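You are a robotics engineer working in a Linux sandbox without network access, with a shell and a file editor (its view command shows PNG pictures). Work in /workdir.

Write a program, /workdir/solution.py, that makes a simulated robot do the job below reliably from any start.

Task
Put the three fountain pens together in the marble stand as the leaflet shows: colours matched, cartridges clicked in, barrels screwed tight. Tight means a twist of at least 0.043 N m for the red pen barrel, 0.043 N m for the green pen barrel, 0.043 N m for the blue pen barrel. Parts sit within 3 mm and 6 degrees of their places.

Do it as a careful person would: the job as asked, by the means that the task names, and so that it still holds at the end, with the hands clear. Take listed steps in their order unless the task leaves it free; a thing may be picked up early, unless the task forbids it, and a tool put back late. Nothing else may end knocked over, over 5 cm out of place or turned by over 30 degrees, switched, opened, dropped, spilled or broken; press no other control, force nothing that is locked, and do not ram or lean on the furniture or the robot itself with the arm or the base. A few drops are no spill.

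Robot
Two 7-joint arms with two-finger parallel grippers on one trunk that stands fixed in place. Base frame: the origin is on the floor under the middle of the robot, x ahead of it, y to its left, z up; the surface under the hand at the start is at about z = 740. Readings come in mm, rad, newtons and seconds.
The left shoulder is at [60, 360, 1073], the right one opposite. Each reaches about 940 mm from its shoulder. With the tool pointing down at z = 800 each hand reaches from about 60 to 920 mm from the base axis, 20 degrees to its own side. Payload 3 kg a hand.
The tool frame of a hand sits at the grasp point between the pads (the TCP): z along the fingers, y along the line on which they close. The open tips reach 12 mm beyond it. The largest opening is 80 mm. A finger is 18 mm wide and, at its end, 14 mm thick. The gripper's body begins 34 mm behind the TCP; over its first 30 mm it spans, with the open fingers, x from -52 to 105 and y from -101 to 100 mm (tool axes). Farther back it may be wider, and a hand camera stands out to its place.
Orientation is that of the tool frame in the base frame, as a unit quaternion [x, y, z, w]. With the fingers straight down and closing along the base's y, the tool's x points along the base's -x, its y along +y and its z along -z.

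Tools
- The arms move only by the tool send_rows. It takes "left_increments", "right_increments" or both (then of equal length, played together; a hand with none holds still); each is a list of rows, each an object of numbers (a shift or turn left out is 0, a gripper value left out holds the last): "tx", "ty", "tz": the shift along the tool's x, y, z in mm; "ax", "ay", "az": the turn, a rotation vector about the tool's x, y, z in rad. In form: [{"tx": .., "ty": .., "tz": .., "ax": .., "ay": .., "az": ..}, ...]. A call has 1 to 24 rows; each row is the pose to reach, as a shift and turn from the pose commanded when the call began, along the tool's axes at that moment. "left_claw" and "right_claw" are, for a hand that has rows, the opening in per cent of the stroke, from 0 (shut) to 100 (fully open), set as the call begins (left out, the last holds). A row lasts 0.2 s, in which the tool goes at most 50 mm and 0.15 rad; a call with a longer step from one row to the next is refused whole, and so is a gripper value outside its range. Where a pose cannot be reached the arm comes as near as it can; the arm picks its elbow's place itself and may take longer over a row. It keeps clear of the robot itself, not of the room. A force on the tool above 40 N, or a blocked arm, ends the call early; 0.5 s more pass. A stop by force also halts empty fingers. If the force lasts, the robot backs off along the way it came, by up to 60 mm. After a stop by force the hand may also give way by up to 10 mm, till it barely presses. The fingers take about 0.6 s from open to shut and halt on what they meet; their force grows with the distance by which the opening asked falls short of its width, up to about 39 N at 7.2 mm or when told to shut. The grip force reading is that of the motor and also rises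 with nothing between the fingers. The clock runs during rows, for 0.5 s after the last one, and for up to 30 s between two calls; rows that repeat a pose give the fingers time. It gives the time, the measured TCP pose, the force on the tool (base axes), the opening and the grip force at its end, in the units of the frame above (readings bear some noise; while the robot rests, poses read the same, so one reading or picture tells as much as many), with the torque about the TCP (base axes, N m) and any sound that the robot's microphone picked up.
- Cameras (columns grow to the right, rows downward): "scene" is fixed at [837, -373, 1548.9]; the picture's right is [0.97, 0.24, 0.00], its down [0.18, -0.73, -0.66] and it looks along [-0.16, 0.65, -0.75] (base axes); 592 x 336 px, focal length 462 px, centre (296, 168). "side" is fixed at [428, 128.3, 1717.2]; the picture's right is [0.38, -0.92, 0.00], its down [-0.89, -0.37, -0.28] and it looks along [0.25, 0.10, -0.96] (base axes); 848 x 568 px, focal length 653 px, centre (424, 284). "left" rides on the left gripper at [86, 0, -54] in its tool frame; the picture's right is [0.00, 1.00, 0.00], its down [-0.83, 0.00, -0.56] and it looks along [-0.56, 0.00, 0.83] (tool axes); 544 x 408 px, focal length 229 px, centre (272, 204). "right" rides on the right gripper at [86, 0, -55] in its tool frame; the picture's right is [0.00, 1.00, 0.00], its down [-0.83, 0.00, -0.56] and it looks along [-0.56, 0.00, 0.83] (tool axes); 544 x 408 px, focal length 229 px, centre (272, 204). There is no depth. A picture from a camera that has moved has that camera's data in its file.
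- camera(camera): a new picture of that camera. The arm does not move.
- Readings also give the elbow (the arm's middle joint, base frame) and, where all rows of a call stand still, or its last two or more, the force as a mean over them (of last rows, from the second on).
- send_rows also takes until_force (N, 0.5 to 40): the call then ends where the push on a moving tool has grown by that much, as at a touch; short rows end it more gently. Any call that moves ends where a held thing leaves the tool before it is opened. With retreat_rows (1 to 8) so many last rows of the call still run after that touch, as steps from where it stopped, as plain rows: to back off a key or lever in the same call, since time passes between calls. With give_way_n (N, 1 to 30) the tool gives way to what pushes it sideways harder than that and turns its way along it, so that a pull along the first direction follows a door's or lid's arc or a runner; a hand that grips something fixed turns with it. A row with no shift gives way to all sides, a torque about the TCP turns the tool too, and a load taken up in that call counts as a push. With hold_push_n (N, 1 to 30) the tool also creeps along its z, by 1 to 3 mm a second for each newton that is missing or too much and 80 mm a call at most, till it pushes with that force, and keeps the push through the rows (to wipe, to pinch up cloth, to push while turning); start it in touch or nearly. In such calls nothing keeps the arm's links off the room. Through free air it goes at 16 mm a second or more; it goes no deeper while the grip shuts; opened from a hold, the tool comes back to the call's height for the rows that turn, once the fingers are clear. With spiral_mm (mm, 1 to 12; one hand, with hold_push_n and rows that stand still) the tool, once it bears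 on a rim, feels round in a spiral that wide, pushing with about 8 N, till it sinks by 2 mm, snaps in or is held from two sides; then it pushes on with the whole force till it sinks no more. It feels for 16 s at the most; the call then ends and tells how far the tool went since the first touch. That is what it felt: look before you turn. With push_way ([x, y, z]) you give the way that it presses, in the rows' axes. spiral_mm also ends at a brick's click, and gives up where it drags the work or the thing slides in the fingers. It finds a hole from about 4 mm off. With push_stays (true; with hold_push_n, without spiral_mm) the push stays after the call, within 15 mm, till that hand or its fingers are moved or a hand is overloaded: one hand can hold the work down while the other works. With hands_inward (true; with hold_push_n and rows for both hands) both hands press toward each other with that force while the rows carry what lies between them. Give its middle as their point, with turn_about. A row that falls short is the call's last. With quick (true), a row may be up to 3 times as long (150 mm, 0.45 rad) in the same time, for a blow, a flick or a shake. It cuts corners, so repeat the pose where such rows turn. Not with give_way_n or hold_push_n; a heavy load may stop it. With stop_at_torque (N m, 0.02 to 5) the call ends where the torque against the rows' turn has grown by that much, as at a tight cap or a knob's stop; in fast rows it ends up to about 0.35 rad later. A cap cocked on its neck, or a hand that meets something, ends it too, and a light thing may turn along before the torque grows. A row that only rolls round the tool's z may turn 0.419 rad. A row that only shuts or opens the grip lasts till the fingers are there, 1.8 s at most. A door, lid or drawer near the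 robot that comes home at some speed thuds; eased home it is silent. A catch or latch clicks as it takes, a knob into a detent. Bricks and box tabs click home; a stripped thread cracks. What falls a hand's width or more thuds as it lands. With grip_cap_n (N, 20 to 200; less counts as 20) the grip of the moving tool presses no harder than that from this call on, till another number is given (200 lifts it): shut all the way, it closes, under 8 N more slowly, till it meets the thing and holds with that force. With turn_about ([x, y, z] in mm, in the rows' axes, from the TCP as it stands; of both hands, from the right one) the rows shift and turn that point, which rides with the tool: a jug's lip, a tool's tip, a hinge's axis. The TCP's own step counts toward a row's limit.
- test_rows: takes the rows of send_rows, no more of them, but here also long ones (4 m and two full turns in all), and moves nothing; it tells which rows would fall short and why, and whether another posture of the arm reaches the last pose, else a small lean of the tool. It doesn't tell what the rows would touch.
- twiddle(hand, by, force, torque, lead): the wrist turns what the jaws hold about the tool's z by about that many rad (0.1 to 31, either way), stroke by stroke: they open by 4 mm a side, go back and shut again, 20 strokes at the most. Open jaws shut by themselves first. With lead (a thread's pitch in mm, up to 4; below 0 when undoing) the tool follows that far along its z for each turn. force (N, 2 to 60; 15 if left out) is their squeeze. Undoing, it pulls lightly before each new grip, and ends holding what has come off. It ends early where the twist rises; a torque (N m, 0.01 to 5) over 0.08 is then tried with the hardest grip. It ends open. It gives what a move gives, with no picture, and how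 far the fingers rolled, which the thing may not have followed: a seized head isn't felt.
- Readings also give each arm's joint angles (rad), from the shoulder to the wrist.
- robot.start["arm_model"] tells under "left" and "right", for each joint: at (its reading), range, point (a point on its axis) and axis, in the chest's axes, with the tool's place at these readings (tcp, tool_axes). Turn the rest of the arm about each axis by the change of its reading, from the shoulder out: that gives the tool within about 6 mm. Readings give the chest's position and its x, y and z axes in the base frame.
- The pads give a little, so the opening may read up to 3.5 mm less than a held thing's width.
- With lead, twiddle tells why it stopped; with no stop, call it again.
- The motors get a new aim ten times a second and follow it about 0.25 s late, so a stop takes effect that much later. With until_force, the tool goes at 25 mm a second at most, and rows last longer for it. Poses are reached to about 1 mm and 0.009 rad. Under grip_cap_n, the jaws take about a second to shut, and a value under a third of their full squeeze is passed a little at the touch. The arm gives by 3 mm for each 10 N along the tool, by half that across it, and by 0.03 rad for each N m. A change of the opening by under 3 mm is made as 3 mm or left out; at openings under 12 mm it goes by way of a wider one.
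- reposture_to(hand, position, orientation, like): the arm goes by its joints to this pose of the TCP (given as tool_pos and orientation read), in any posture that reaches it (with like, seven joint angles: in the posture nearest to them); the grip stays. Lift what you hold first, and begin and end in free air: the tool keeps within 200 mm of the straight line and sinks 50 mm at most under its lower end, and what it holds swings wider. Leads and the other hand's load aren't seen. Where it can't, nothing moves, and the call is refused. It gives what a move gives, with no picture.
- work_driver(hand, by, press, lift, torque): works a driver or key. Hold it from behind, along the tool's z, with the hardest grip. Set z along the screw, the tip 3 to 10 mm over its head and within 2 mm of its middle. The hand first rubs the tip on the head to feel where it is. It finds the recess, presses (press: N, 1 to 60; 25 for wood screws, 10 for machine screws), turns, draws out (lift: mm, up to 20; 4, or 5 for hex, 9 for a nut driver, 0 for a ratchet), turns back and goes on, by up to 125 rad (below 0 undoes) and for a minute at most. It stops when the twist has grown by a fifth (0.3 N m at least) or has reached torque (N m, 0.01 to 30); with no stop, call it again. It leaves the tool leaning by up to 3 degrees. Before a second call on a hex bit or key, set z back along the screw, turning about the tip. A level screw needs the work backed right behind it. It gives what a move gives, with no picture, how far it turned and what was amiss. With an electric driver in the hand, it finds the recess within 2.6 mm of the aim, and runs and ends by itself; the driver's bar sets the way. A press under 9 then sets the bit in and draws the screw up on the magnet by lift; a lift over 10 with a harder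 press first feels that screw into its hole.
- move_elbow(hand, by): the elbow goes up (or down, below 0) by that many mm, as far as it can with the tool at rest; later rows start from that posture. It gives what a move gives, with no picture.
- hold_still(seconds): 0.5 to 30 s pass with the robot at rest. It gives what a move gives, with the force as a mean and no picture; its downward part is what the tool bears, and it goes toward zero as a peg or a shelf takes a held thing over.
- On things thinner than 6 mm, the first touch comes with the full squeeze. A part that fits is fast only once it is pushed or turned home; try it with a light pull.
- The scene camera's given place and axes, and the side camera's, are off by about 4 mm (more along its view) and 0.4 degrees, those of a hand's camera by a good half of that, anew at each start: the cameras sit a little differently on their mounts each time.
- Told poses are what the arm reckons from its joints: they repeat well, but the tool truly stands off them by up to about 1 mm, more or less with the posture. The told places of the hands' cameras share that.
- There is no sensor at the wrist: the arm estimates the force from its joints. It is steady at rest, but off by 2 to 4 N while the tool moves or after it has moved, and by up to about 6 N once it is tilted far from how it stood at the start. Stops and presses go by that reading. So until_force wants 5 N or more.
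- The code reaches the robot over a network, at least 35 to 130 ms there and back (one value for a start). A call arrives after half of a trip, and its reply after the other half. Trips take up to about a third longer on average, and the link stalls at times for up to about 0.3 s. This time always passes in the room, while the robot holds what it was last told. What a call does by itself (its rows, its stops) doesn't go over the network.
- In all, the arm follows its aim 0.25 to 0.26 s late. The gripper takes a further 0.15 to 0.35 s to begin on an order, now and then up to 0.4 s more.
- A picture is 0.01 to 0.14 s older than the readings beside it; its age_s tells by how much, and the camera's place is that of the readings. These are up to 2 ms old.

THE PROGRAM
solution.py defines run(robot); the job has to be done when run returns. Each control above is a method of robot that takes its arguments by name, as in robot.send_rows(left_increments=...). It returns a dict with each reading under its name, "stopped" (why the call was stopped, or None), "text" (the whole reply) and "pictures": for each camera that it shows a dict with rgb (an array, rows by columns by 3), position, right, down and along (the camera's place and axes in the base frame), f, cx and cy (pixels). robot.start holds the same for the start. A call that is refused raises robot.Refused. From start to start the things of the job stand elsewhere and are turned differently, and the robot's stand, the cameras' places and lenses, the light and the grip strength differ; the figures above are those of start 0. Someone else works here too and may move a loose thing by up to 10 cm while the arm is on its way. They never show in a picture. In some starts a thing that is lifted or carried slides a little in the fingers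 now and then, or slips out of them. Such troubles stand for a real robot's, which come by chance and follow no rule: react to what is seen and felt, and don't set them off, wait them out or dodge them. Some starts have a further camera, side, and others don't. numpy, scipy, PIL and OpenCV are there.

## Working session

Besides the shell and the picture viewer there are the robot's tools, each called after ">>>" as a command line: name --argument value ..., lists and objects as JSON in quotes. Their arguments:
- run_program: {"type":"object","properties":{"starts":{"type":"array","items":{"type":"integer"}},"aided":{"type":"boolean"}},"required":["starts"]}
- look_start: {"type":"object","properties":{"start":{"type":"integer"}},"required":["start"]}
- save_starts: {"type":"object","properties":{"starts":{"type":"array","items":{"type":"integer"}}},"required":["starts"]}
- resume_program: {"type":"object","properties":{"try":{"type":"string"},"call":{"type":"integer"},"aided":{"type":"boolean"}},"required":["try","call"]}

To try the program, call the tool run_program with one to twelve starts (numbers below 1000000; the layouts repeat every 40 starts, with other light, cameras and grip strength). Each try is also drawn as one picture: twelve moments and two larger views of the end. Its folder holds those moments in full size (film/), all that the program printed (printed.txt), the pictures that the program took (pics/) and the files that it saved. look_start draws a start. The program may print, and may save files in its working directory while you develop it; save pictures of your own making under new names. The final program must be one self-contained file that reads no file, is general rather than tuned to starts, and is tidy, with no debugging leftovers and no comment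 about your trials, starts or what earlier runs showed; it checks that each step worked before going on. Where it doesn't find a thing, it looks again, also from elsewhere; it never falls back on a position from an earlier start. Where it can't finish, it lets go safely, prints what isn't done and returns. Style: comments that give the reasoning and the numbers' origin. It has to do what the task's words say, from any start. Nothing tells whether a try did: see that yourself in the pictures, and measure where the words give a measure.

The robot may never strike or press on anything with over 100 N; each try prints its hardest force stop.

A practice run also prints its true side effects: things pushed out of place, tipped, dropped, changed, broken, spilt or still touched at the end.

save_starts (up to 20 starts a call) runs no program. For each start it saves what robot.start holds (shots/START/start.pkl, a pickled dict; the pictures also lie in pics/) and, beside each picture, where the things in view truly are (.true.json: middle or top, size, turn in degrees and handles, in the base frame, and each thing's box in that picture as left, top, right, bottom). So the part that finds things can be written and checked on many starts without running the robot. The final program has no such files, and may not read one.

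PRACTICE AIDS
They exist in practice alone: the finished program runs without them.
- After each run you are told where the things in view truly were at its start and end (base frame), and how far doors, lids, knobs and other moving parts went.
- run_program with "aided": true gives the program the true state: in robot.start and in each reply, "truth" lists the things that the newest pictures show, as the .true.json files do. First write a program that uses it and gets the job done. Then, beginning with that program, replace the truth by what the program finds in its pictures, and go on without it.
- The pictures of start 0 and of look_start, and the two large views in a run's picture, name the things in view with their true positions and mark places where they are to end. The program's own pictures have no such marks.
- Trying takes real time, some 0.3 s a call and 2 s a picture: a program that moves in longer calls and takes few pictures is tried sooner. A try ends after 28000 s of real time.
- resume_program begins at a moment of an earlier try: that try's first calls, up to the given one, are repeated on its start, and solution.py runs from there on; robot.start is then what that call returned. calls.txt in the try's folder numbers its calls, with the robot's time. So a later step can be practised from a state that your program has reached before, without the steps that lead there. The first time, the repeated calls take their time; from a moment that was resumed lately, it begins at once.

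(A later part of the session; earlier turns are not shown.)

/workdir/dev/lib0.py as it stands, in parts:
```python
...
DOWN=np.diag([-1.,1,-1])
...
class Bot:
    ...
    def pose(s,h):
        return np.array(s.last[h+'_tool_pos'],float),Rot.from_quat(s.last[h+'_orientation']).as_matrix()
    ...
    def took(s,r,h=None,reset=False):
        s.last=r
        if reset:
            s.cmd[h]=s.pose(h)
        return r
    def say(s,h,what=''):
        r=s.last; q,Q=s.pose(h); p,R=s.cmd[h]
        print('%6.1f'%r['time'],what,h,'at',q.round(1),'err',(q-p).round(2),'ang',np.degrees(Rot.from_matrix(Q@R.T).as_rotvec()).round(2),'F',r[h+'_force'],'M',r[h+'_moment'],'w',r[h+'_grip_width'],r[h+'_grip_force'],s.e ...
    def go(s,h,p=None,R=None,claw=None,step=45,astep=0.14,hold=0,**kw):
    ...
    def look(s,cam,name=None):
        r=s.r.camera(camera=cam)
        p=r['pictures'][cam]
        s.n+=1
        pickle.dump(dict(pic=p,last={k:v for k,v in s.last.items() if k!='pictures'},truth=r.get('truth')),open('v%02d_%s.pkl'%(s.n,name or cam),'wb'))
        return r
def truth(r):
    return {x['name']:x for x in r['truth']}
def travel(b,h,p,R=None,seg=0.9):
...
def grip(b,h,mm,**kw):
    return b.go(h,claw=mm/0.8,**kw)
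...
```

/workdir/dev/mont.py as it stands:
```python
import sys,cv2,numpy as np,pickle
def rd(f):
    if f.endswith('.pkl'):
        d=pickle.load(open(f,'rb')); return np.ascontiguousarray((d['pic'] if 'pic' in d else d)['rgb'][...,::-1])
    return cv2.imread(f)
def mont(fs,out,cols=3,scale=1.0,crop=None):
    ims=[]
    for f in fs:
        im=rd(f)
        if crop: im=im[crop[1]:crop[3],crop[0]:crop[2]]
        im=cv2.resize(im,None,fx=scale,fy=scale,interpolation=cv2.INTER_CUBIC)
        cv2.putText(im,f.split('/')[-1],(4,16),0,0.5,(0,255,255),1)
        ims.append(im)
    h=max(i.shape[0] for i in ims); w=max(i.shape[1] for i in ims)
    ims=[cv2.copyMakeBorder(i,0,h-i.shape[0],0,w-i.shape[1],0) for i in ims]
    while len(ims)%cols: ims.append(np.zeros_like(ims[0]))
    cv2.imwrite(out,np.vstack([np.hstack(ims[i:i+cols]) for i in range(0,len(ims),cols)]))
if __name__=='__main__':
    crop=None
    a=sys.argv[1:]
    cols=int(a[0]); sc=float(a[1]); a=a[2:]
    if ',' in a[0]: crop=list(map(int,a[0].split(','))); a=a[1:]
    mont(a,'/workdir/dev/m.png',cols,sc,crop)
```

```bash
cd /workdir; d=$(ls -d runs/* | tail -1); head -34 $d/printed.txt | cut -c1-300 ; python3 dev/mont.py 4 1.7 140,100,400,360 $d/v*.pkl
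```

```text
  91.6 go left at [743.  318.9 893.8] err [ 0.2 -0.4 -0.2] ang [0. 0. 0.] F [0.7, 1.0, 0.2] M [0.02, 0.0, 0.11] w 5.2 40.9 []
  92.4 go left at [742.8 318.9 890.8] err [ 0.  -0.4 -0.2] ang [0. 0. 0.] F [0.7, 0.5, 1.0] M [0.1, 0.0, 0.04] w 5.2 41.1 []
  93.2 go left at [743.  318.9 887.5] err [ 0.2 -0.4 -0.5] ang [0. 0. 0.] F [1.0, 1.7, 0.7] M [-0.07, 0.04, 0.1] w 5.2 40.7 []
  94.0 go left at [743.5 318.8 886.7] err [ 0.7 -0.5  1.7] ang [ 0.   -0.11  0.  ] F [0.2, 1.6, 4.0] M [-0.1, -0.02, 0.1] w 5.0 41.3 []
  94.8 go left at [743.7 318.6 886.6] err [ 0.9 -0.7  4.6] ang [ 0.11 -0.34  0.  ] F [-0.2, 2.1, 8.4] M [-0.07, -0.04, 0.11] w 5.0 40.7 []
      TRUE blue ink cartridge {'centre': [744.0, 318.0, 847.0], 'yaw': 140.0, 'tilt': 0, 'foot_top_z': [817.0, 877.0]}
  96.5 go left at [743.7 318.6 886.7] err [ 0.9 -0.7  4.7] ang [ 0.11 -0.34  0.  ] F [0.0, 1.5, 0.2] M [-0.09, -0.03, 0.14] w 20.2 0.1 []
  97.2 go left at [742.8 318.4 872.4] err [ 0.  -0.9  0.4] ang [-0.11  0.11 -0.  ] F [0.0, 0.2, 0.4] M [0.06, -0.08, 0.1] w 20.2 0.1 []
  98.6 go left at [742.9 318.5 872.2] err [ 0.1 -0.8  0.2] ang [-0.11  0.11 -0.  ] F [0.4, 0.1, 0.8] M [0.07, -0.01, 0.09] w 6.3 41.0 []
  99.4 go left at [743.  318.5 872.1] err [ 0.2 -0.8  1.6] ang [ 0.    0.23 -0.  ] F [-0.6, 0.2, 4.5] M [0.08, 0.04, 0.08] w 6.3 40.8 []
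 100.2 go left at [743.2 318.6 872.1] err [ 0.4 -0.7  3.1] ang [ 0.    0.23 -0.  ] F [-1.2, 0.2, 6.2] M [0.08, 0.07, 0.08] w 6.3 40.5 []
 101.0 go left at [743.7 318.7 872. ] err [ 0.9 -0.6  4.5] ang [ 0.    0.11 -0.  ] F [-1.8, 0.4, 9.3] M [0.08, 0.12, 0.1] w 6.3 41.3 []
 101.8 go left at [743.5 318.7 871.9] err [ 0.7 -0.6  5.9] ang [0. 0. 0.] F [-1.4, 0.8, 10.7] M [0.13, 0.08, 0.08] w 6.3 41.4 []
 102.6 go left at [743.7 318.7 871.8] err [ 0.9 -0.6  7.3] ang [ 0.   -0.11  0.  ] F [-1.7, 0.7, 14.1] M [0.14, 0.1, 0.08] w 6.3 41.6 []
 103.3 go left at [744.2 318.6 871.8] err [ 1.4 -0.7  8.8] ang [ 0.   -0.23  0.  ] F [-1.9, 1.0, 15.0] M [0.12, 0.06, 0.08] w 6.3 41.0 []
 104.1 go left at [744.6 318.6 871.6] err [ 1.8 -0.7 10.1] ang [-0.11 -0.23  0.  ] F [-1.9, 0.5, 16.7] M [0.0, 0.07, 0.05] w 6.3 41.2 []
 105.0 go left at [745.1 318.3 871.4] err [ 2.3 -1.  11.4] ang [-0.   -0.34  0.11] F [-1.7, 1.2, 19.3] M [0.06, 0.03, 0.07] w 6.3 41.2 []
 105.8 go left at [745.6 318.9 871.3] err [ 2.8 -0.4 12.8] ang [-0.11 -0.46  0.  ] F [-1.5, 0.3, 20.5] M [0.06, -0.01, 0.07] w 6.3 41.3 []
 106.5 go left at [745.9 318.8 870.3] err [ 3.1 -0.5 13.3] ang [-0.11 -0.69  0.  ] F [-0.3, 0.1, 20.3] M [0.09, -0.12, 0.1] w 6.3 40.8 ['heard: snap']
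 107.3 go left at [746.3 318.8 870.2] err [ 3.5 -0.5 14.7] ang [-0.11 -0.69  0.  ] F [-1.1, 0.2, 23.5] M [0.08, -0.05, 0.1] w 6.3 40.9 []
 108.1 go left at [746.2 318.7 870.2] err [ 3.4 -0.6 16.2] ang [ 0.  -0.8  0. ] F [-0.6, 0.4, 24.9] M [0.12, -0.11, 0.09] w 6.3 40.5 []
 108.9 go left at [746.4 318.9 869.8] err [ 3.6 -0.4 17.3] ang [-0.   -0.92  0.  ] F [-0.9, 0.6, 28.1] M [0.11, -0.07, 0.09] w 6.3 41.1 []
      TRUE blue ink cartridge {'centre': [746.0, 318.0, 846.0], 'yaw': 137.0, 'tilt': 4, 'foot_top_z': [816.0, 876.0]}
 109.8 go left at [745.8 318.8 870.2] err [ 3.  -0.5  9.7] ang [ 0.  -0.8  0. ] F [2.7, 0.8, 14.8] M [0.05, -0.22, 0.07] w 6.3 41.3 []
 111.5 go left at [745.9 318.9 869.1] err [ 3.1 -0.4  8.6] ang [-0.   -0.92  0.  ] F [0.9, 0.2, 0.5] M [0.02, 0.03, 0.07] w 20.2 0.0 []
 112.5 go left at [743.2 318.1 931.1] err [ 0.2 -0.7 -0.9] ang [0.23 0.23 0.  ] F [-0.3, 0.4, -0.3] M [-0.02, -0.09, 0.11] w 20.2 0.1 []
      TRUE blue ink cartridge {'centre': [741.0, 318.0, 846.0], 'yaw': 119.0, 'tilt': 3, 'foot_top_z': [816.0, 877.0]}
      TRUE blue nib section {'centre': [743.0, 318.0, 797.0], 'yaw': -113.0, 'tilt': 3, 'foot_top_z': [766.0, 829.0]}
 114.1 travel left at [731.3  20.3 917.9] err [-0.7 -0.7 -1.1] ang [0.34 0.11 0.11] F [-0.4, 0.5, 0.0] M [-0.02, 0.04, 0.2] w 20.2 0.0 []
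        q [ 0.47  0.81  0.    1.24 -0.    1.09  0.47] e 0.0 got [ 0.47  0.82  0.    1.24 -0.01  1.09  0.48] elbow [315.8, 230.9, 1229.9]
 115.0 go left at [732.3  20.8 918.9] err [ 0.3 -0.2 -0.1] ang [0.23 0.   0.  ] F [0.5, 0.6, 0.1] M [-0.05, 0.01, 0.15] w 30.2 0.2 []
      TRUE blue pen barrel {'centre': [732.0, 21.0, 805.0], 'yaw': -160.0, 'tilt': 0, 'foot_top_z': [761.0, 849.0]}
 116.1 go left at [731.9  21.1 868.9] err [-0.1  0.1 -0.1] ang [0.23 0.11 0.  ] F [0.5, 1.0, -0.8] M [-0.09, -0.03, 0.15] w 30.2 0.0 []
 118.1 go left at [732.   21.1 833. ] err [0.  0.1 0. ] ang [0.23 0.11 0.  ] F [0.5, 0.3, -0.3] M [-0.06, 0.04, 0.23] w 30.2 0.1 []
```

View /workdir/dev/m.png

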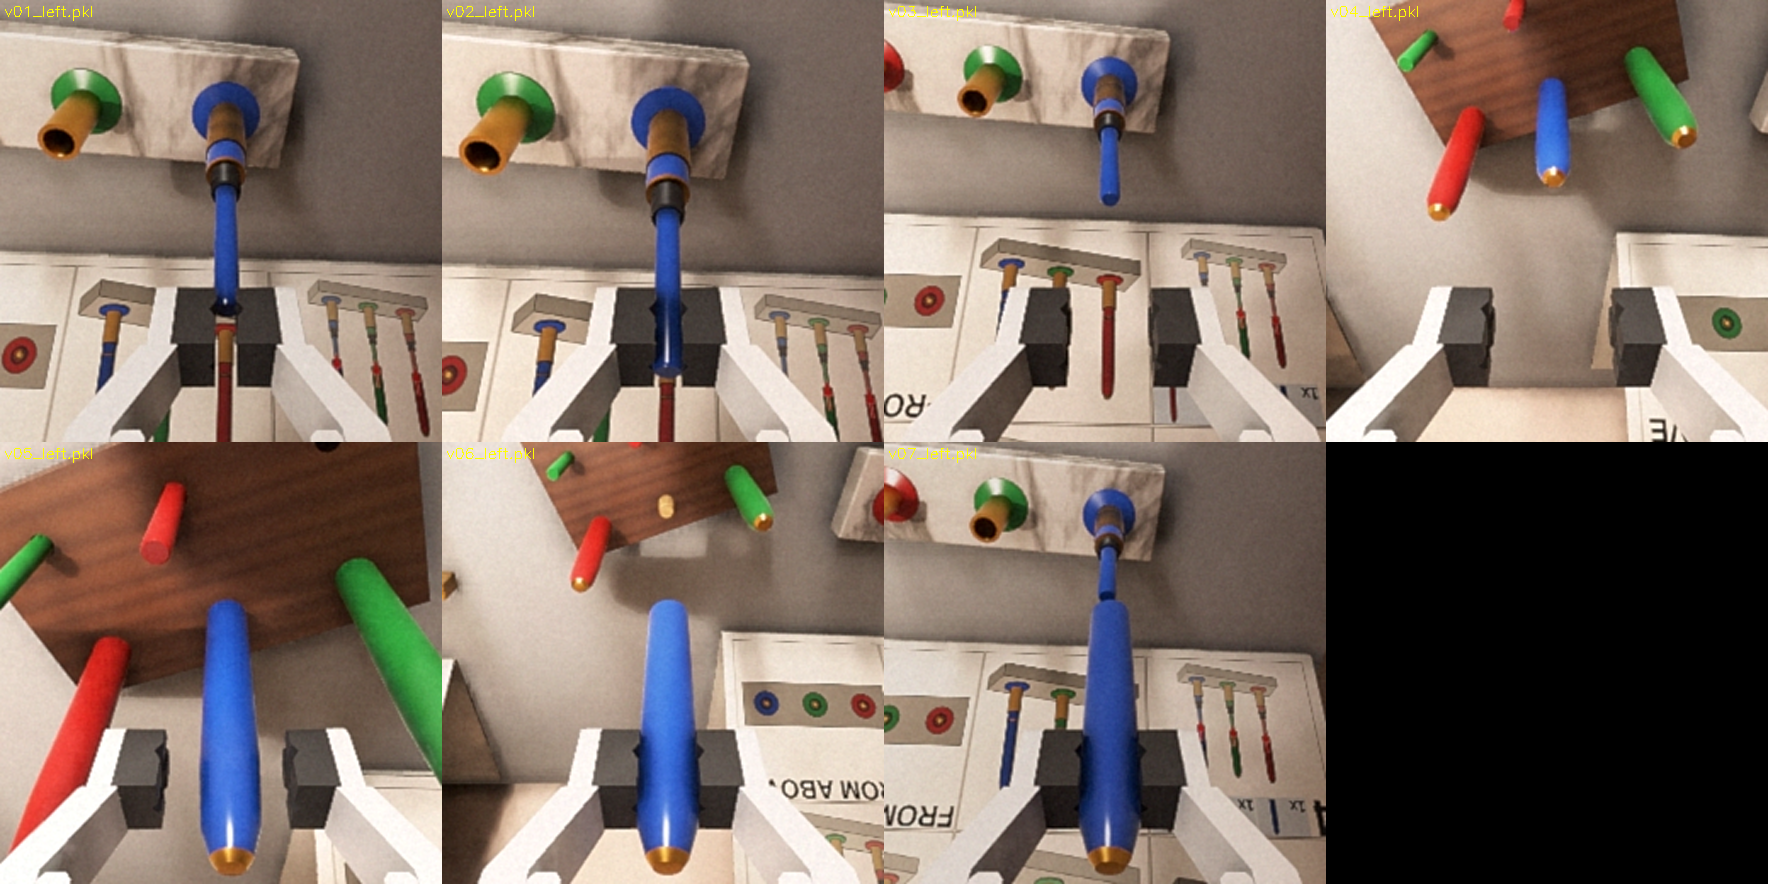

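```bash
cd /workdir; tail -1 runs/007_start1/calls.txt; cat dev/kin.py dev/lib0.py > solution.py; cat >> solution.py <<'E'
def tr(b,*names):
    T=truth(b.look('left'))
    for n in names:
        if n in T: print('      TRUE',n,{k:T[n][k] for k in('centre','yaw','tilt','foot_top_z')})
def run(robot):
    b=Bot(robot)
    S=np.array([743.0,318.8,802])
    for z in [145,140,130,110,104,101]+list(np.arange(99,84,-1.5)):
        c=b.cmd['left'][0].copy(); c[2]=802+z
        r=b.go('left',c,until_force=15)
        if r['stopped'] or r['left_force'][2]>4: break
    tr(b,'blue pen barrel','blue nib section')
    for k in range(5):
        r=b.took(robot.twiddle(hand='left',by=3.0,force=15,torque=0.06,lead=1.5),'left',True); b.say('left','twiddle')
        tr(b,'blue pen barrel','blue nib section')
E
```

```text
139 126.2 s camera
```

>>> resume_program --try "007_start1" --call 139 --aided true

```text
start 1: the program ran to its end; ended at 211 s after 26 calls; force stops 0; side effects: none; picture: runs/008_start1/film.png
truly, at the start (base frame, mm): marble pen stand middle [737.0, 251.0, 771.0], turned 85.0 degrees; red nib section middle [627.0, 165.0, 761.0], turned -93.0 degrees; green nib section middle [632.0, 265.0, 761.0], turned -93.0 degrees; blue nib section middle [630.0, 215.0, 761.0], turned -93.0 degrees; red ink cartridge middle [685.0, 4.0, 775.0], turned -160.0 degrees; red pen barrel middle [749.0, -26.0, 805.0], turned -160.0 degrees; green ink cartridge middle [703.0, -43.0, 775.0], turned -160.0 degrees; green pen barrel middle [715.0, 68.0, 805.0], turned -160.0 degrees; blue ink cartridge middle [668.0, 51.0, 775.0], turned -160.0 degrees; blue pen barrel middle [732.0, 21.0, 805.0], turned -160.0 degrees; shop door lever middle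 [389.0, 572.0, 1021.0], turned to -0.0 degrees (shut 0.0, open 40.0); dispenser cheek middle [705.0, -165.0, 766.0], turned -83.0 degrees; dispenser cheek middle [670.0, -225.0, 766.0], turned -97.0 degrees; spindle knob middle [670.0, -320.0, 756.0], turned 180.0 degrees; tape rail middle [800.0, -200.0, 752.0], turned -95.0 degrees; tape spindle middle [670.0, -420.0, 809.0], turned 180.0 degrees
truly, at the end (base frame, mm): marble pen stand middle [737.0, 251.0, 771.0], turned 85.0 degrees; red nib section middle [627.0, 164.0, 761.0], turned -93.0 degrees; green nib section middle [632.0, 264.0, 761.0], turned -93.0 degrees; blue nib section middle [743.0, 318.0, 797.0], turned 75.0 degrees; red ink cartridge middle [685.0, 4.0, 775.0], turned -160.0 degrees; red pen barrel middle [749.0, -25.0, 805.0], turned -160.0 degrees; green ink cartridge middle [702.0, -43.0, 775.0], turned -160.0 degrees; green pen barrel middle [714.0, 68.0, 805.0], turned -160.0 degrees; blue pen barrel middle [743.0, 318.0, 863.0], turned 168.0 degrees; pen rest middle [638.0, 214.0, 749.0], turned -93.0 degrees; leaflet middle [960.0, 279.0, 873.0], turned -92.0 degrees; peg block middle [708.0, 13.0, 759.0], turned -70.0 degrees; tape spindle middle [670.0, -420.0, 809.0], turned 180.0 degrees; spindle knob middle [670.0, -320.0, 756.0], turned 180.0 degrees; dispenser cheek middle [670.0, -225.0, 766.0], turned -97.0 degrees; dispenser cheek middle [705.0, -165.0, 766.0], turned -83.0 degrees
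truly, parts that move: shop door lever turns from 0 (shut) to 40 (open) degrees: -0 at the start, -0 to -0 on the way, -0 at the end
] M [0.15, 0.01, 0.14] w 24.1 0.1 ['fingers rolled: 3.002', 'strokes: 2']
      TRUE blue pen barrel {'centre': [743.0, 319.0, 863.0], 'yaw': 28.0, 'tilt': 0, 'foot_top_z': [819.0, 907.0]}
      TRUE blue nib section {'centre': [743.0, 319.0, 797.0], 'yaw': -109.0, 'tilt': 0, 'foot_top_z': [766.0, 828.0]}
 161.1 twiddle left at [741.  319.7 889.1] err [0. 0. 0.] ang [0. 0. 0.] F [0.6, 0.3, 0.6] M [0.09, -0.07, 0.09] w 14.3 19.9 ['the left forearm leant on something, up to 16 N', 'stops so far: 1', 'stopped: the arm was blocked (forearm on something outside); the commanded pose is now the measured one', 'fingers rolled: 1.99', 'strokes: 2']
      TRUE blue pen barrel {'centre': [741.0, 319.0, 863.0], 'yaw': -134.0, 'tilt': 2, 'foot_top_z': [819.0, 907.0]}
      TRUE blue nib section {'centre': [743.0, 318.0, 797.0], 'yaw': 102.0, 'tilt': 2, 'foot_top_z': [766.0, 828.0]}
 174.4 twiddle left at [740.1 318.2 889.3] err [0. 0. 0.] ang [0. 0. 0.] F [0.3, -0.4, 0.5] M [0.11, 0.08, 0.17] w 14.3 20.4 ['the left forearm leant on something, up to 11 N', 'stops so far: 2', 'stopped: the arm was blocked (forearm on something outside); the commanded pose is now the measured one', 'fingers rolled: 1.501', 'strokes: 2']
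      TRUE blue pen barrel {'centre': [740.0, 318.0, 863.0], 'yaw': 104.0, 'tilt': 2, 'foot_top_z': [819.0, 907.0]}
      TRUE blue nib section {'centre': [743.0, 318.0, 797.0], 'yaw': -12.0, 'tilt': 2, 'foot_top_z': [766.0, 829.0]}
 188.6 twiddle left at [739.2 317.4 889.5] err [0. 0. 0.] ang [0. 0. 0.] F [1.1, 0.2, 0.0] M [0.19, -0.02, 0.09] w 14.3 20.2 ['the left forearm leant on something, up to 14 N', 'stops so far: 3', 'stopped: the arm was blocked (forearm on something outside); the commanded pose is now the measured one', 'fingers rolled: 1.484', 'strokes: 2']
      TRUE blue pen barrel {'centre': [741.0, 317.0, 863.0], 'yaw': -19.0, 'tilt': 2, 'foot_top_z': [819.0, 907.0]}
      TRUE blue nib section {'centre': [743.0, 318.0, 797.0], 'yaw': -130.0, 'tilt': 2, 'foot_top_z': [766.0, 829.0]}
 210.8 twiddle left at [739.  318.1 889.6] err [0. 0. 0.] ang [0. 0. 0.] F [-0.6, 0.4, -2.1] M [0.01, -0.13, 0.15] w 24.4 0.1 ['the left forearm leant on something, up to 6 N', 'stops so far: 3', 'fingers rolled: 3.002', 'strokes: 3']
      TRUE blue pen barrel {'centre': [743.0, 318.0, 863.0], 'yaw': 168.0, 'tilt': 0, 'foot_top_z': [819.0, 907.0]}
      TRUE blue nib section {'centre': [743.0, 318.0, 797.0], 'yaw': 75.0, 'tilt': 0, 'foot_top_z': [766.0, 828.0]}
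```

```bash
cd /workdir; d=$(ls -d runs/* | tail -1); cat $d/printed.txt | cut -c1-500 ; python3 dev/mont.py 6 1.6 190,100,350,380 $d/v*.pkl
```

```text
 127.0 go left at [743.1 318.5 946.6] err [ 0.1 -0.5 -0.4] ang [0. 0. 0.] F [0.7, 0.3, 0.2] M [0.02, -0.02, 0.1] w 13.9 40.9 []
 127.8 go left at [743.1 318.5 941.5] err [ 0.1 -0.5 -0.5] ang [0. 0. 0.] F [0.5, -0.6, -0.2] M [0.18, -0.09, 0.03] w 13.9 41.1 []
 128.8 go left at [743.4 318.5 931.4] err [ 0.4 -0.5 -0.6] ang [0. 0. 0.] F [-0.4, -0.2, 0.4] M [0.01, -0.15, 0.14] w 13.9 40.7 []
 130.2 go left at [743.4 318.4 911.8] err [ 0.4 -0.6 -0.2] ang [0. 0. 0.] F [0.3, -0.5, 0.5] M [0.02, -0.05, 0.22] w 13.9 41.0 []
 131.0 go left at [743.3 318.5 905.5] err [ 0.3 -0.5 -0.5] ang [0. 0. 0.] F [1.0, 0.0, 0.0] M [-0.01, 0.1, 0.1] w 13.9 41.4 []
 131.8 go left at [743.1 318.3 902.1] err [ 0.1 -0.7 -0.9] ang [0. 0. 0.] F [0.0, 0.2, 0.2] M [0.04, -0.01, 0.04] w 13.9 41.3 []
 132.6 go left at [743.3 318.5 901.3] err [ 0.3 -0.5  0.3] ang [0. 0. 0.] F [0.0, 0.3, 0.9] M [0.03, -0.01, 0.07] w 13.9 40.5 []
 133.4 go left at [743.4 318.3 899.1] err [ 0.4 -0.7 -0.4] ang [0. 0. 0.] F [0.5, 0.1, 0.6] M [0.08, 0.0, 0.09] w 13.9 41.6 []
 134.2 go left at [743.2 318.4 898.2] err [ 0.2 -0.6  0.2] ang [0. 0. 0.] F [0.3, 0.1, -0.4] M [0.07, -0.06, 0.06] w 13.9 40.9 []
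 135.0 go left at [743.4 318.3 896. ] err [ 0.4 -0.7 -0.5] ang [0. 0. 0.] F [0.4, 0.0, 0.2] M [0.04, -0.02, 0.03] w 13.9 41.2 []
 135.8 go left at [743.2 318.5 895.1] err [ 0.2 -0.5  0.1] ang [0. 0. 0.] F [0.8, 0.4, 0.2] M [0.02, 0.03, 0.05] w 13.9 41.2 []
 136.6 go left at [743.4 318.2 893.5] err [ 0.4 -0.8  0. ] ang [0. 0. 0.] F [0.5, 0.5, 0.4] M [0.01, -0.01, 0.03] w 13.9 41.4 []
 137.4 go left at [743.2 318.3 892.1] err [ 0.2 -0.7  0.1] ang [0. 0. 0.] F [0.1, 0.4, 0.0] M [0.06, -0.01, 0.07] w 13.9 40.7 []
 138.2 go left at [743.4 318.4 891.3] err [ 0.4 -0.6  0.8] ang [0. 0. 0.] F [0.1, 0.4, 2.9] M [0.05, 0.09, 0.07] w 13.9 40.2 []
 138.9 go left at [743.7 318.5 891.3] err [ 0.7 -0.5  2.3] ang [0. 0. 0.] F [-0.7, 0.5, 6.0] M [0.04, 0.15, 0.08] w 13.9 41.1 []
      TRUE blue pen barrel {'centre': [744.0, 318.0, 863.0], 'yaw': -160.0, 'tilt': 0, 'foot_top_z': [819.0, 907.0]}
      TRUE blue nib section {'centre': [743.0, 318.0, 797.0], 'yaw': -104.0, 'tilt': 0, 'foot_top_z': [766.0, 828.0]}
 147.1 twiddle left at [744.3 320.1 888.3] err [0. 0. 0.] ang [0. 0. 0.] F [0.4, -1.2, 0.2] M [0.15, 0.01, 0.14] w 24.1 0.1 ['fingers rolled: 3.002', 'strokes: 2']
      TRUE blue pen barrel {'centre': [743.0, 319.0, 863.0], 'yaw': 28.0, 'tilt': 0, 'foot_top_z': [819.0, 907.0]}
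      TRUE blue nib section {'centre': [743.0, 319.0, 797.0], 'yaw': -109.0, 'tilt': 0, 'foot_top_z': [766.0, 828.0]}
 161.1 twiddle left at [741.  319.7 889.1] err [0. 0. 0.] ang [0. 0. 0.] F [0.6, 0.3, 0.6] M [0.09, -0.07, 0.09] w 14.3 19.9 ['the left forearm leant on something, up to 16 N', 'stops so far: 1', 'stopped: the arm was blocked (forearm on something outside); the commanded pose is now the measured one', 'fingers rolled: 1.99', 'strokes: 2']
      TRUE blue pen barrel {'centre': [741.0, 319.0, 863.0], 'yaw': -134.0, 'tilt': 2, 'foot_top_z': [819.0, 907.0]}
      TRUE blue nib section {'centre': [743.0, 318.0, 797.0], 'yaw': 102.0, 'tilt': 2, 'foot_top_z': [766.0, 828.0]}
 174.4 twiddle left at [740.1 318.2 889.3] err [0. 0. 0.] ang [0. 0. 0.] F [0.3, -0.4, 0.5] M [0.11, 0.08, 0.17] w 14.3 20.4 ['the left forearm leant on something, up to 11 N', 'stops so far: 2', 'stopped: the arm was blocked (forearm on something outside); the commanded pose is now the measured one', 'fingers rolled: 1.501', 'strokes: 2']
      TRUE blue pen barrel {'centre': [740.0, 318.0, 863.0], 'yaw': 104.0, 'tilt': 2, 'foot_top_z': [819.0, 907.0]}
      TRUE blue nib section {'centre': [743.0, 318.0, 797.0], 'yaw': -12.0, 'tilt': 2, 'foot_top_z': [766.0, 829.0]}
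 188.6 twiddle left at [739.2 317.4 889.5] err [0. 0. 0.] ang [0. 0. 0.] F [1.1, 0.2, 0.0] M [0.19, -0.02, 0.09] w 14.3 20.2 ['the left forearm leant on something, up to 14 N', 'stops so far: 3', 'stopped: the arm was blocked (forearm on something outside); the commanded pose is now the measured one', 'fingers rolled: 1.484', 'strokes: 2']
      TRUE blue pen barrel {'centre': [741.0, 317.0, 863.0], 'yaw': -19.0, 'tilt': 2, 'foot_top_z': [819.0, 907.0]}
      TRUE blue nib section {'centre': [743.0, 318.0, 797.0], 'yaw': -130.0, 'tilt': 2, 'foot_top_z': [766.0, 829.0]}
 210.8 twiddle left at [739.  318.1 889.6] err [0. 0. 0.] ang [0. 0. 0.] F [-0.6, 0.4, -2.1] M [0.01, -0.13, 0.15] w 24.4 0.1 ['the left forearm leant on something, up to 6 N', 'stops so far: 3', 'fingers rolled: 3.002', 'strokes: 3']
      TRUE blue pen barrel {'centre': [743.0, 318.0, 863.0], 'yaw': 168.0, 'tilt': 0, 'foot_top_z': [819.0, 907.0]}
      TRUE blue nib section {'centre': [743.0, 318.0, 797.0], 'yaw': 75.0, 'tilt': 0, 'foot_top_z': [766.0, 828.0]}
```

View /workdir/dev/m.png

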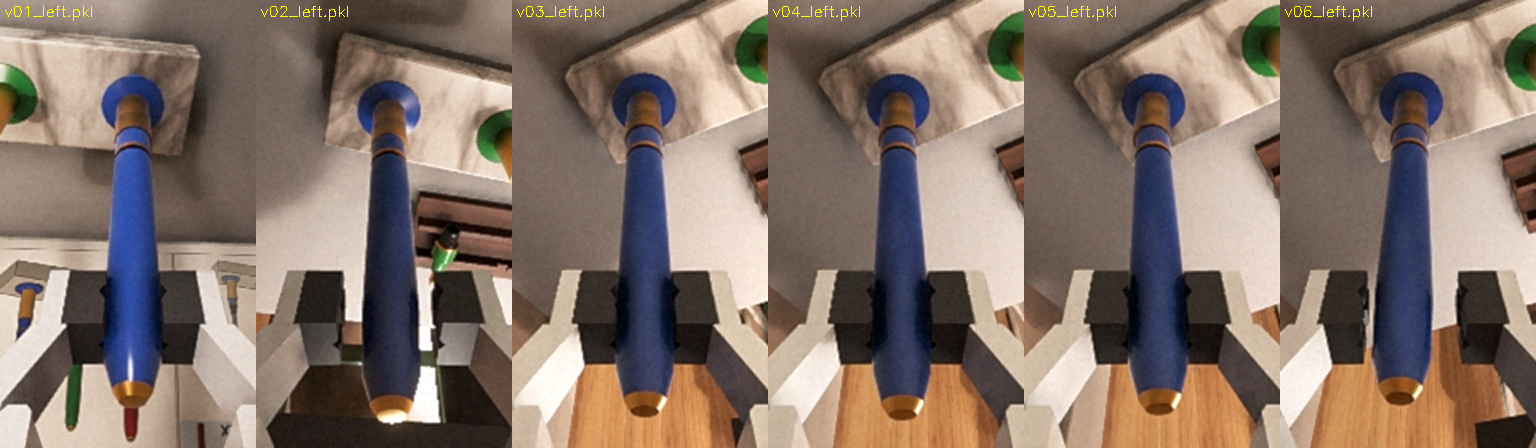

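```bash
cd /workdir; grep -n -A3 "138.9" runs/008_start1/calls.txt; cat dev/kin.py dev/lib0.py > solution.py; cat >> solution.py <<'E'
def tr(b):
    T=truth(b.last); B=T['blue pen barrel']; N=T['blue nib section']
    print('      TRUE barrel',B['centre'],B['yaw'],B['tilt'],B['foot_top_z'],'sect',N['yaw'],N['foot_top_z'],'rel',(N['yaw']-B['yaw'])%360,'elbow',b.last['left_elbow'],'q',b.last['left_joint angles'])
def run(robot):
    b=Bot(robot)
    b.look('left')
    S=np.array([743.0,318.5,891.])
    b.go('left',S+[0,0,-3],DOWN); tr(b)
    for k in range(6):
        for j in range(4):
            p,R=b.cmd['left']
            r=b.took(robot.send_rows(left_increments=[dict(az=0.4*(i+1)/2) for i in range(2)],hold_push_n=20),'left',True)
            b.say('left','turn'); tr(b)
        p,R=b.pose('left'); 
        b.go('left',[S[0],S[1],p[2]+3],claw=24/0.8,hold=3)
        travel(b,'left',[S[0],S[1],891],DOWN,seg=3)
        grip(b,'left',0); tr(b)
    b.look('left')
E
```

```text
154:154 138.9 s send_rows
155-155 139.0 s camera
156-156 147.1 s twiddle
157-157 147.2 s camera
```

>>> resume_program --try "008_start1" --call 154 --aided true

```text
start 1: the program ran to its end; ended at 196 s after 45 calls; force stops 0; side effects: fp barrel blue is still touched; picture: runs/009_start1/film.png
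truly, at the start (base frame, mm): marble pen stand middle [737.0, 251.0, 771.0], turned 85.0 degrees; red nib section middle [627.0, 165.0, 761.0], turned -93.0 degrees; green nib section middle [632.0, 265.0, 761.0], turned -93.0 degrees; blue nib section middle [630.0, 215.0, 761.0], turned -93.0 degrees; red ink cartridge middle [685.0, 4.0, 775.0], turned -160.0 degrees; red pen barrel middle [749.0, -26.0, 805.0], turned -160.0 degrees; green ink cartridge middle [703.0, -43.0, 775.0], turned -160.0 degrees; green pen barrel middle [715.0, 68.0, 805.0], turned -160.0 degrees; blue ink cartridge middle [668.0, 51.0, 775.0], turned -160.0 degrees; blue pen barrel middle [732.0, 21.0, 805.0], turned -160.0 degrees; shop door lever middle [389.0, 572.0, 1021.0], turned to -0.0 degrees (shut 0.0, open 40.0); dispenser cheek middle [705.0, -165.0, 766.0], turned -83.0 degrees; dispenser cheek middle [670.0, -225.0, 766.0], turned -97.0 degrees; spindle knob middle [670.0, -320.0, 756.0], turned 180.0 degrees; tape rail middle [800.0, -200.0, 752.0], turned -95.0 degrees; tape spindle middle [670.0, -420.0, 809.0], turned 180.0 degrees
truly, at the end (base frame, mm): marble pen stand middle [737.0, 250.0, 771.0], turned 85.0 degrees; red nib section middle [627.0, 164.0, 761.0], turned -93.0 degrees; green nib section middle [632.0, 264.0, 761.0], turned -93.0 degrees; blue nib section middle [743.0, 318.0, 797.0], turned -112.0 degrees; red ink cartridge middle [685.0, 4.0, 775.0], turned -160.0 degrees; red pen barrel middle [749.0, -25.0, 805.0], turned -160.0 degrees; green ink cartridge middle [702.0, -43.0, 775.0], turned -160.0 degrees; green pen barrel middle [714.0, 68.0, 805.0], turned -160.0 degrees; blue pen barrel middle [743.0, 318.0, 862.0], turned 13.0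 degrees; pen rest middle [638.0, 214.0, 749.0], turned -93.0 degrees; leaflet middle [960.0, 279.0, 873.0], turned -92.0 degrees; tape spindle middle [670.0, -420.0, 809.0], turned 180.0 degrees; peg block middle [708.0, 13.0, 759.0], turned -70.0 degrees; spindle knob middle [670.0, -320.0, 756.0], turned 180.0 degrees; dispenser cheek middle [670.0, -225.0, 766.0], turned -97.0 degrees; dispenser cheek middle [705.0, -165.0, 766.0], turned -83.0 degrees
truly, parts that move: shop door lever turns from 0 (shut) to 40 (open) degrees: -0 at the start, -0 to -0 on the way, -0 at the end
ng [-0.11 -0.    0.23] F [0.5, 1.0, -0.7] M [-0.08, -0.02, 0.18] w 23.9 0.0 []
        q [0.06 0.62 0.   1.66 0.   0.87 0.06] e 0.0 got [ 0.05  0.62  0.01  1.66 -0.    0.87  0.07] elbow [310.1, 345.9, 1283.0]
 185.9 go left at [743.  318.1 890.6] err [ 0.  -0.4 -0.4] ang [-0.11  0.11  0.23] F [0.9, 1.1, -0.2] M [-0.08, 0.01, 0.2] w 14.1 41.2 []
      TRUE barrel [743.0, 318.0, 862.0] 104.0 1 [818.0, 906.0] sect -109.0 [766.0, 828.0] rel 147.0 elbow [310.1, 345.9, 1283.0] q [0.054, 0.618, 0.007, 1.656, -0.003, 0.869, 0.066]
 186.9 turn left at [744.8 318.2 890.5] err [0. 0. 0.] ang [0. 0. 0.] F [-0.7, 0.7, 15.7] M [-0.19, 0.03, 0.12] w 14.1 40.7 []
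      TRUE barrel [745.0, 318.0, 862.0] 81.0 1 [818.0, 906.0] sect -112.0 [766.0, 828.0] rel 167.0 elbow [311.0, 356.0, 1282.1] q [-0.009, 0.621, 0.08, 1.655, -0.058, 0.859, -0.305]
 187.9 turn left at [745.1 317.7 890.3] err [0. 0. 0.] ang [0. 0. 0.] F [-1.4, 0.9, 19.3] M [0.07, 0.01, 0.15] w 14.1 41.0 []
      TRUE barrel [745.0, 317.0, 862.0] 58.0 1 [817.0, 906.0] sect -112.0 [766.0, 828.0] rel 190.0 elbow [312.0, 364.9, 1280.9] q [-0.072, 0.628, 0.155, 1.651, -0.113, 0.864, -0.674]
 189.0 turn left at [745.7 317.6 889.9] err [0. 0. 0.] ang [0. 0. 0.] F [-0.4, -0.8, 20.0] M [0.02, -0.01, 0.16] w 13.9 40.7 []
      TRUE barrel [745.0, 317.0, 862.0] 36.0 2 [817.0, 906.0] sect -112.0 [766.0, 828.0] rel 212.0 elbow [313.0, 374.9, 1278.9] q [-0.131, 0.639, 0.225, 1.646, -0.173, 0.871, -1.035]
 190.2 turn left at [744.7 318.2 889.8] err [0. 0. 0.] ang [0. 0. 0.] F [-2.3, 0.3, 18.5] M [0.01, 0.15, 0.24] w 13.9 40.3 []
      TRUE barrel [745.0, 317.0, 861.0] 13.0 1 [817.0, 906.0] sect -113.0 [766.0, 828.0] rel 234.0 elbow [312.9, 385.1, 1278.0] q [-0.192, 0.646, 0.297, 1.649, -0.232, 0.876, -1.401]
 191.6 go left at [741.6 318.8 880.5] err [ -1.4   0.3 -12.3] ang [-0.08  0.41 -0.  ] F [0.2, -0.3, 0.4] M [0.03, 0.01, 0.03] w 23.9 0.1 []
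 194.3 travel left at [743.2 318.8 891.1] err [0.2 0.3 0.1] ang [-0.11  0.23  0.11] F [1.1, 0.0, -0.2] M [-0.06, 0.02, 0.08] w 23.9 0.0 []
        q [ 0.06  0.62 -0.    1.66  0.    0.87  0.06] e 0.0 got [ 0.05  0.62  0.01  1.66 -0.    0.87  0.06] elbow [310.0, 346.0, 1282.9]
 195.5 go left at [743.4 318.9 891.3] err [0.4 0.4 0.3] ang [-0.11  0.23  0.11] F [0.7, 0.5, 0.4] M [-0.05, -0.04, 0.07] w 13.9 40.7 []
      TRUE barrel [743.0, 318.0, 862.0] 13.0 0 [818.0, 906.0] sect -112.0 [766.0, 828.0] rel 235.0 elbow [310.0, 346.0, 1282.9] q [0.052, 0.618, 0.009, 1.653, -0.005, 0.874, 0.065]
```

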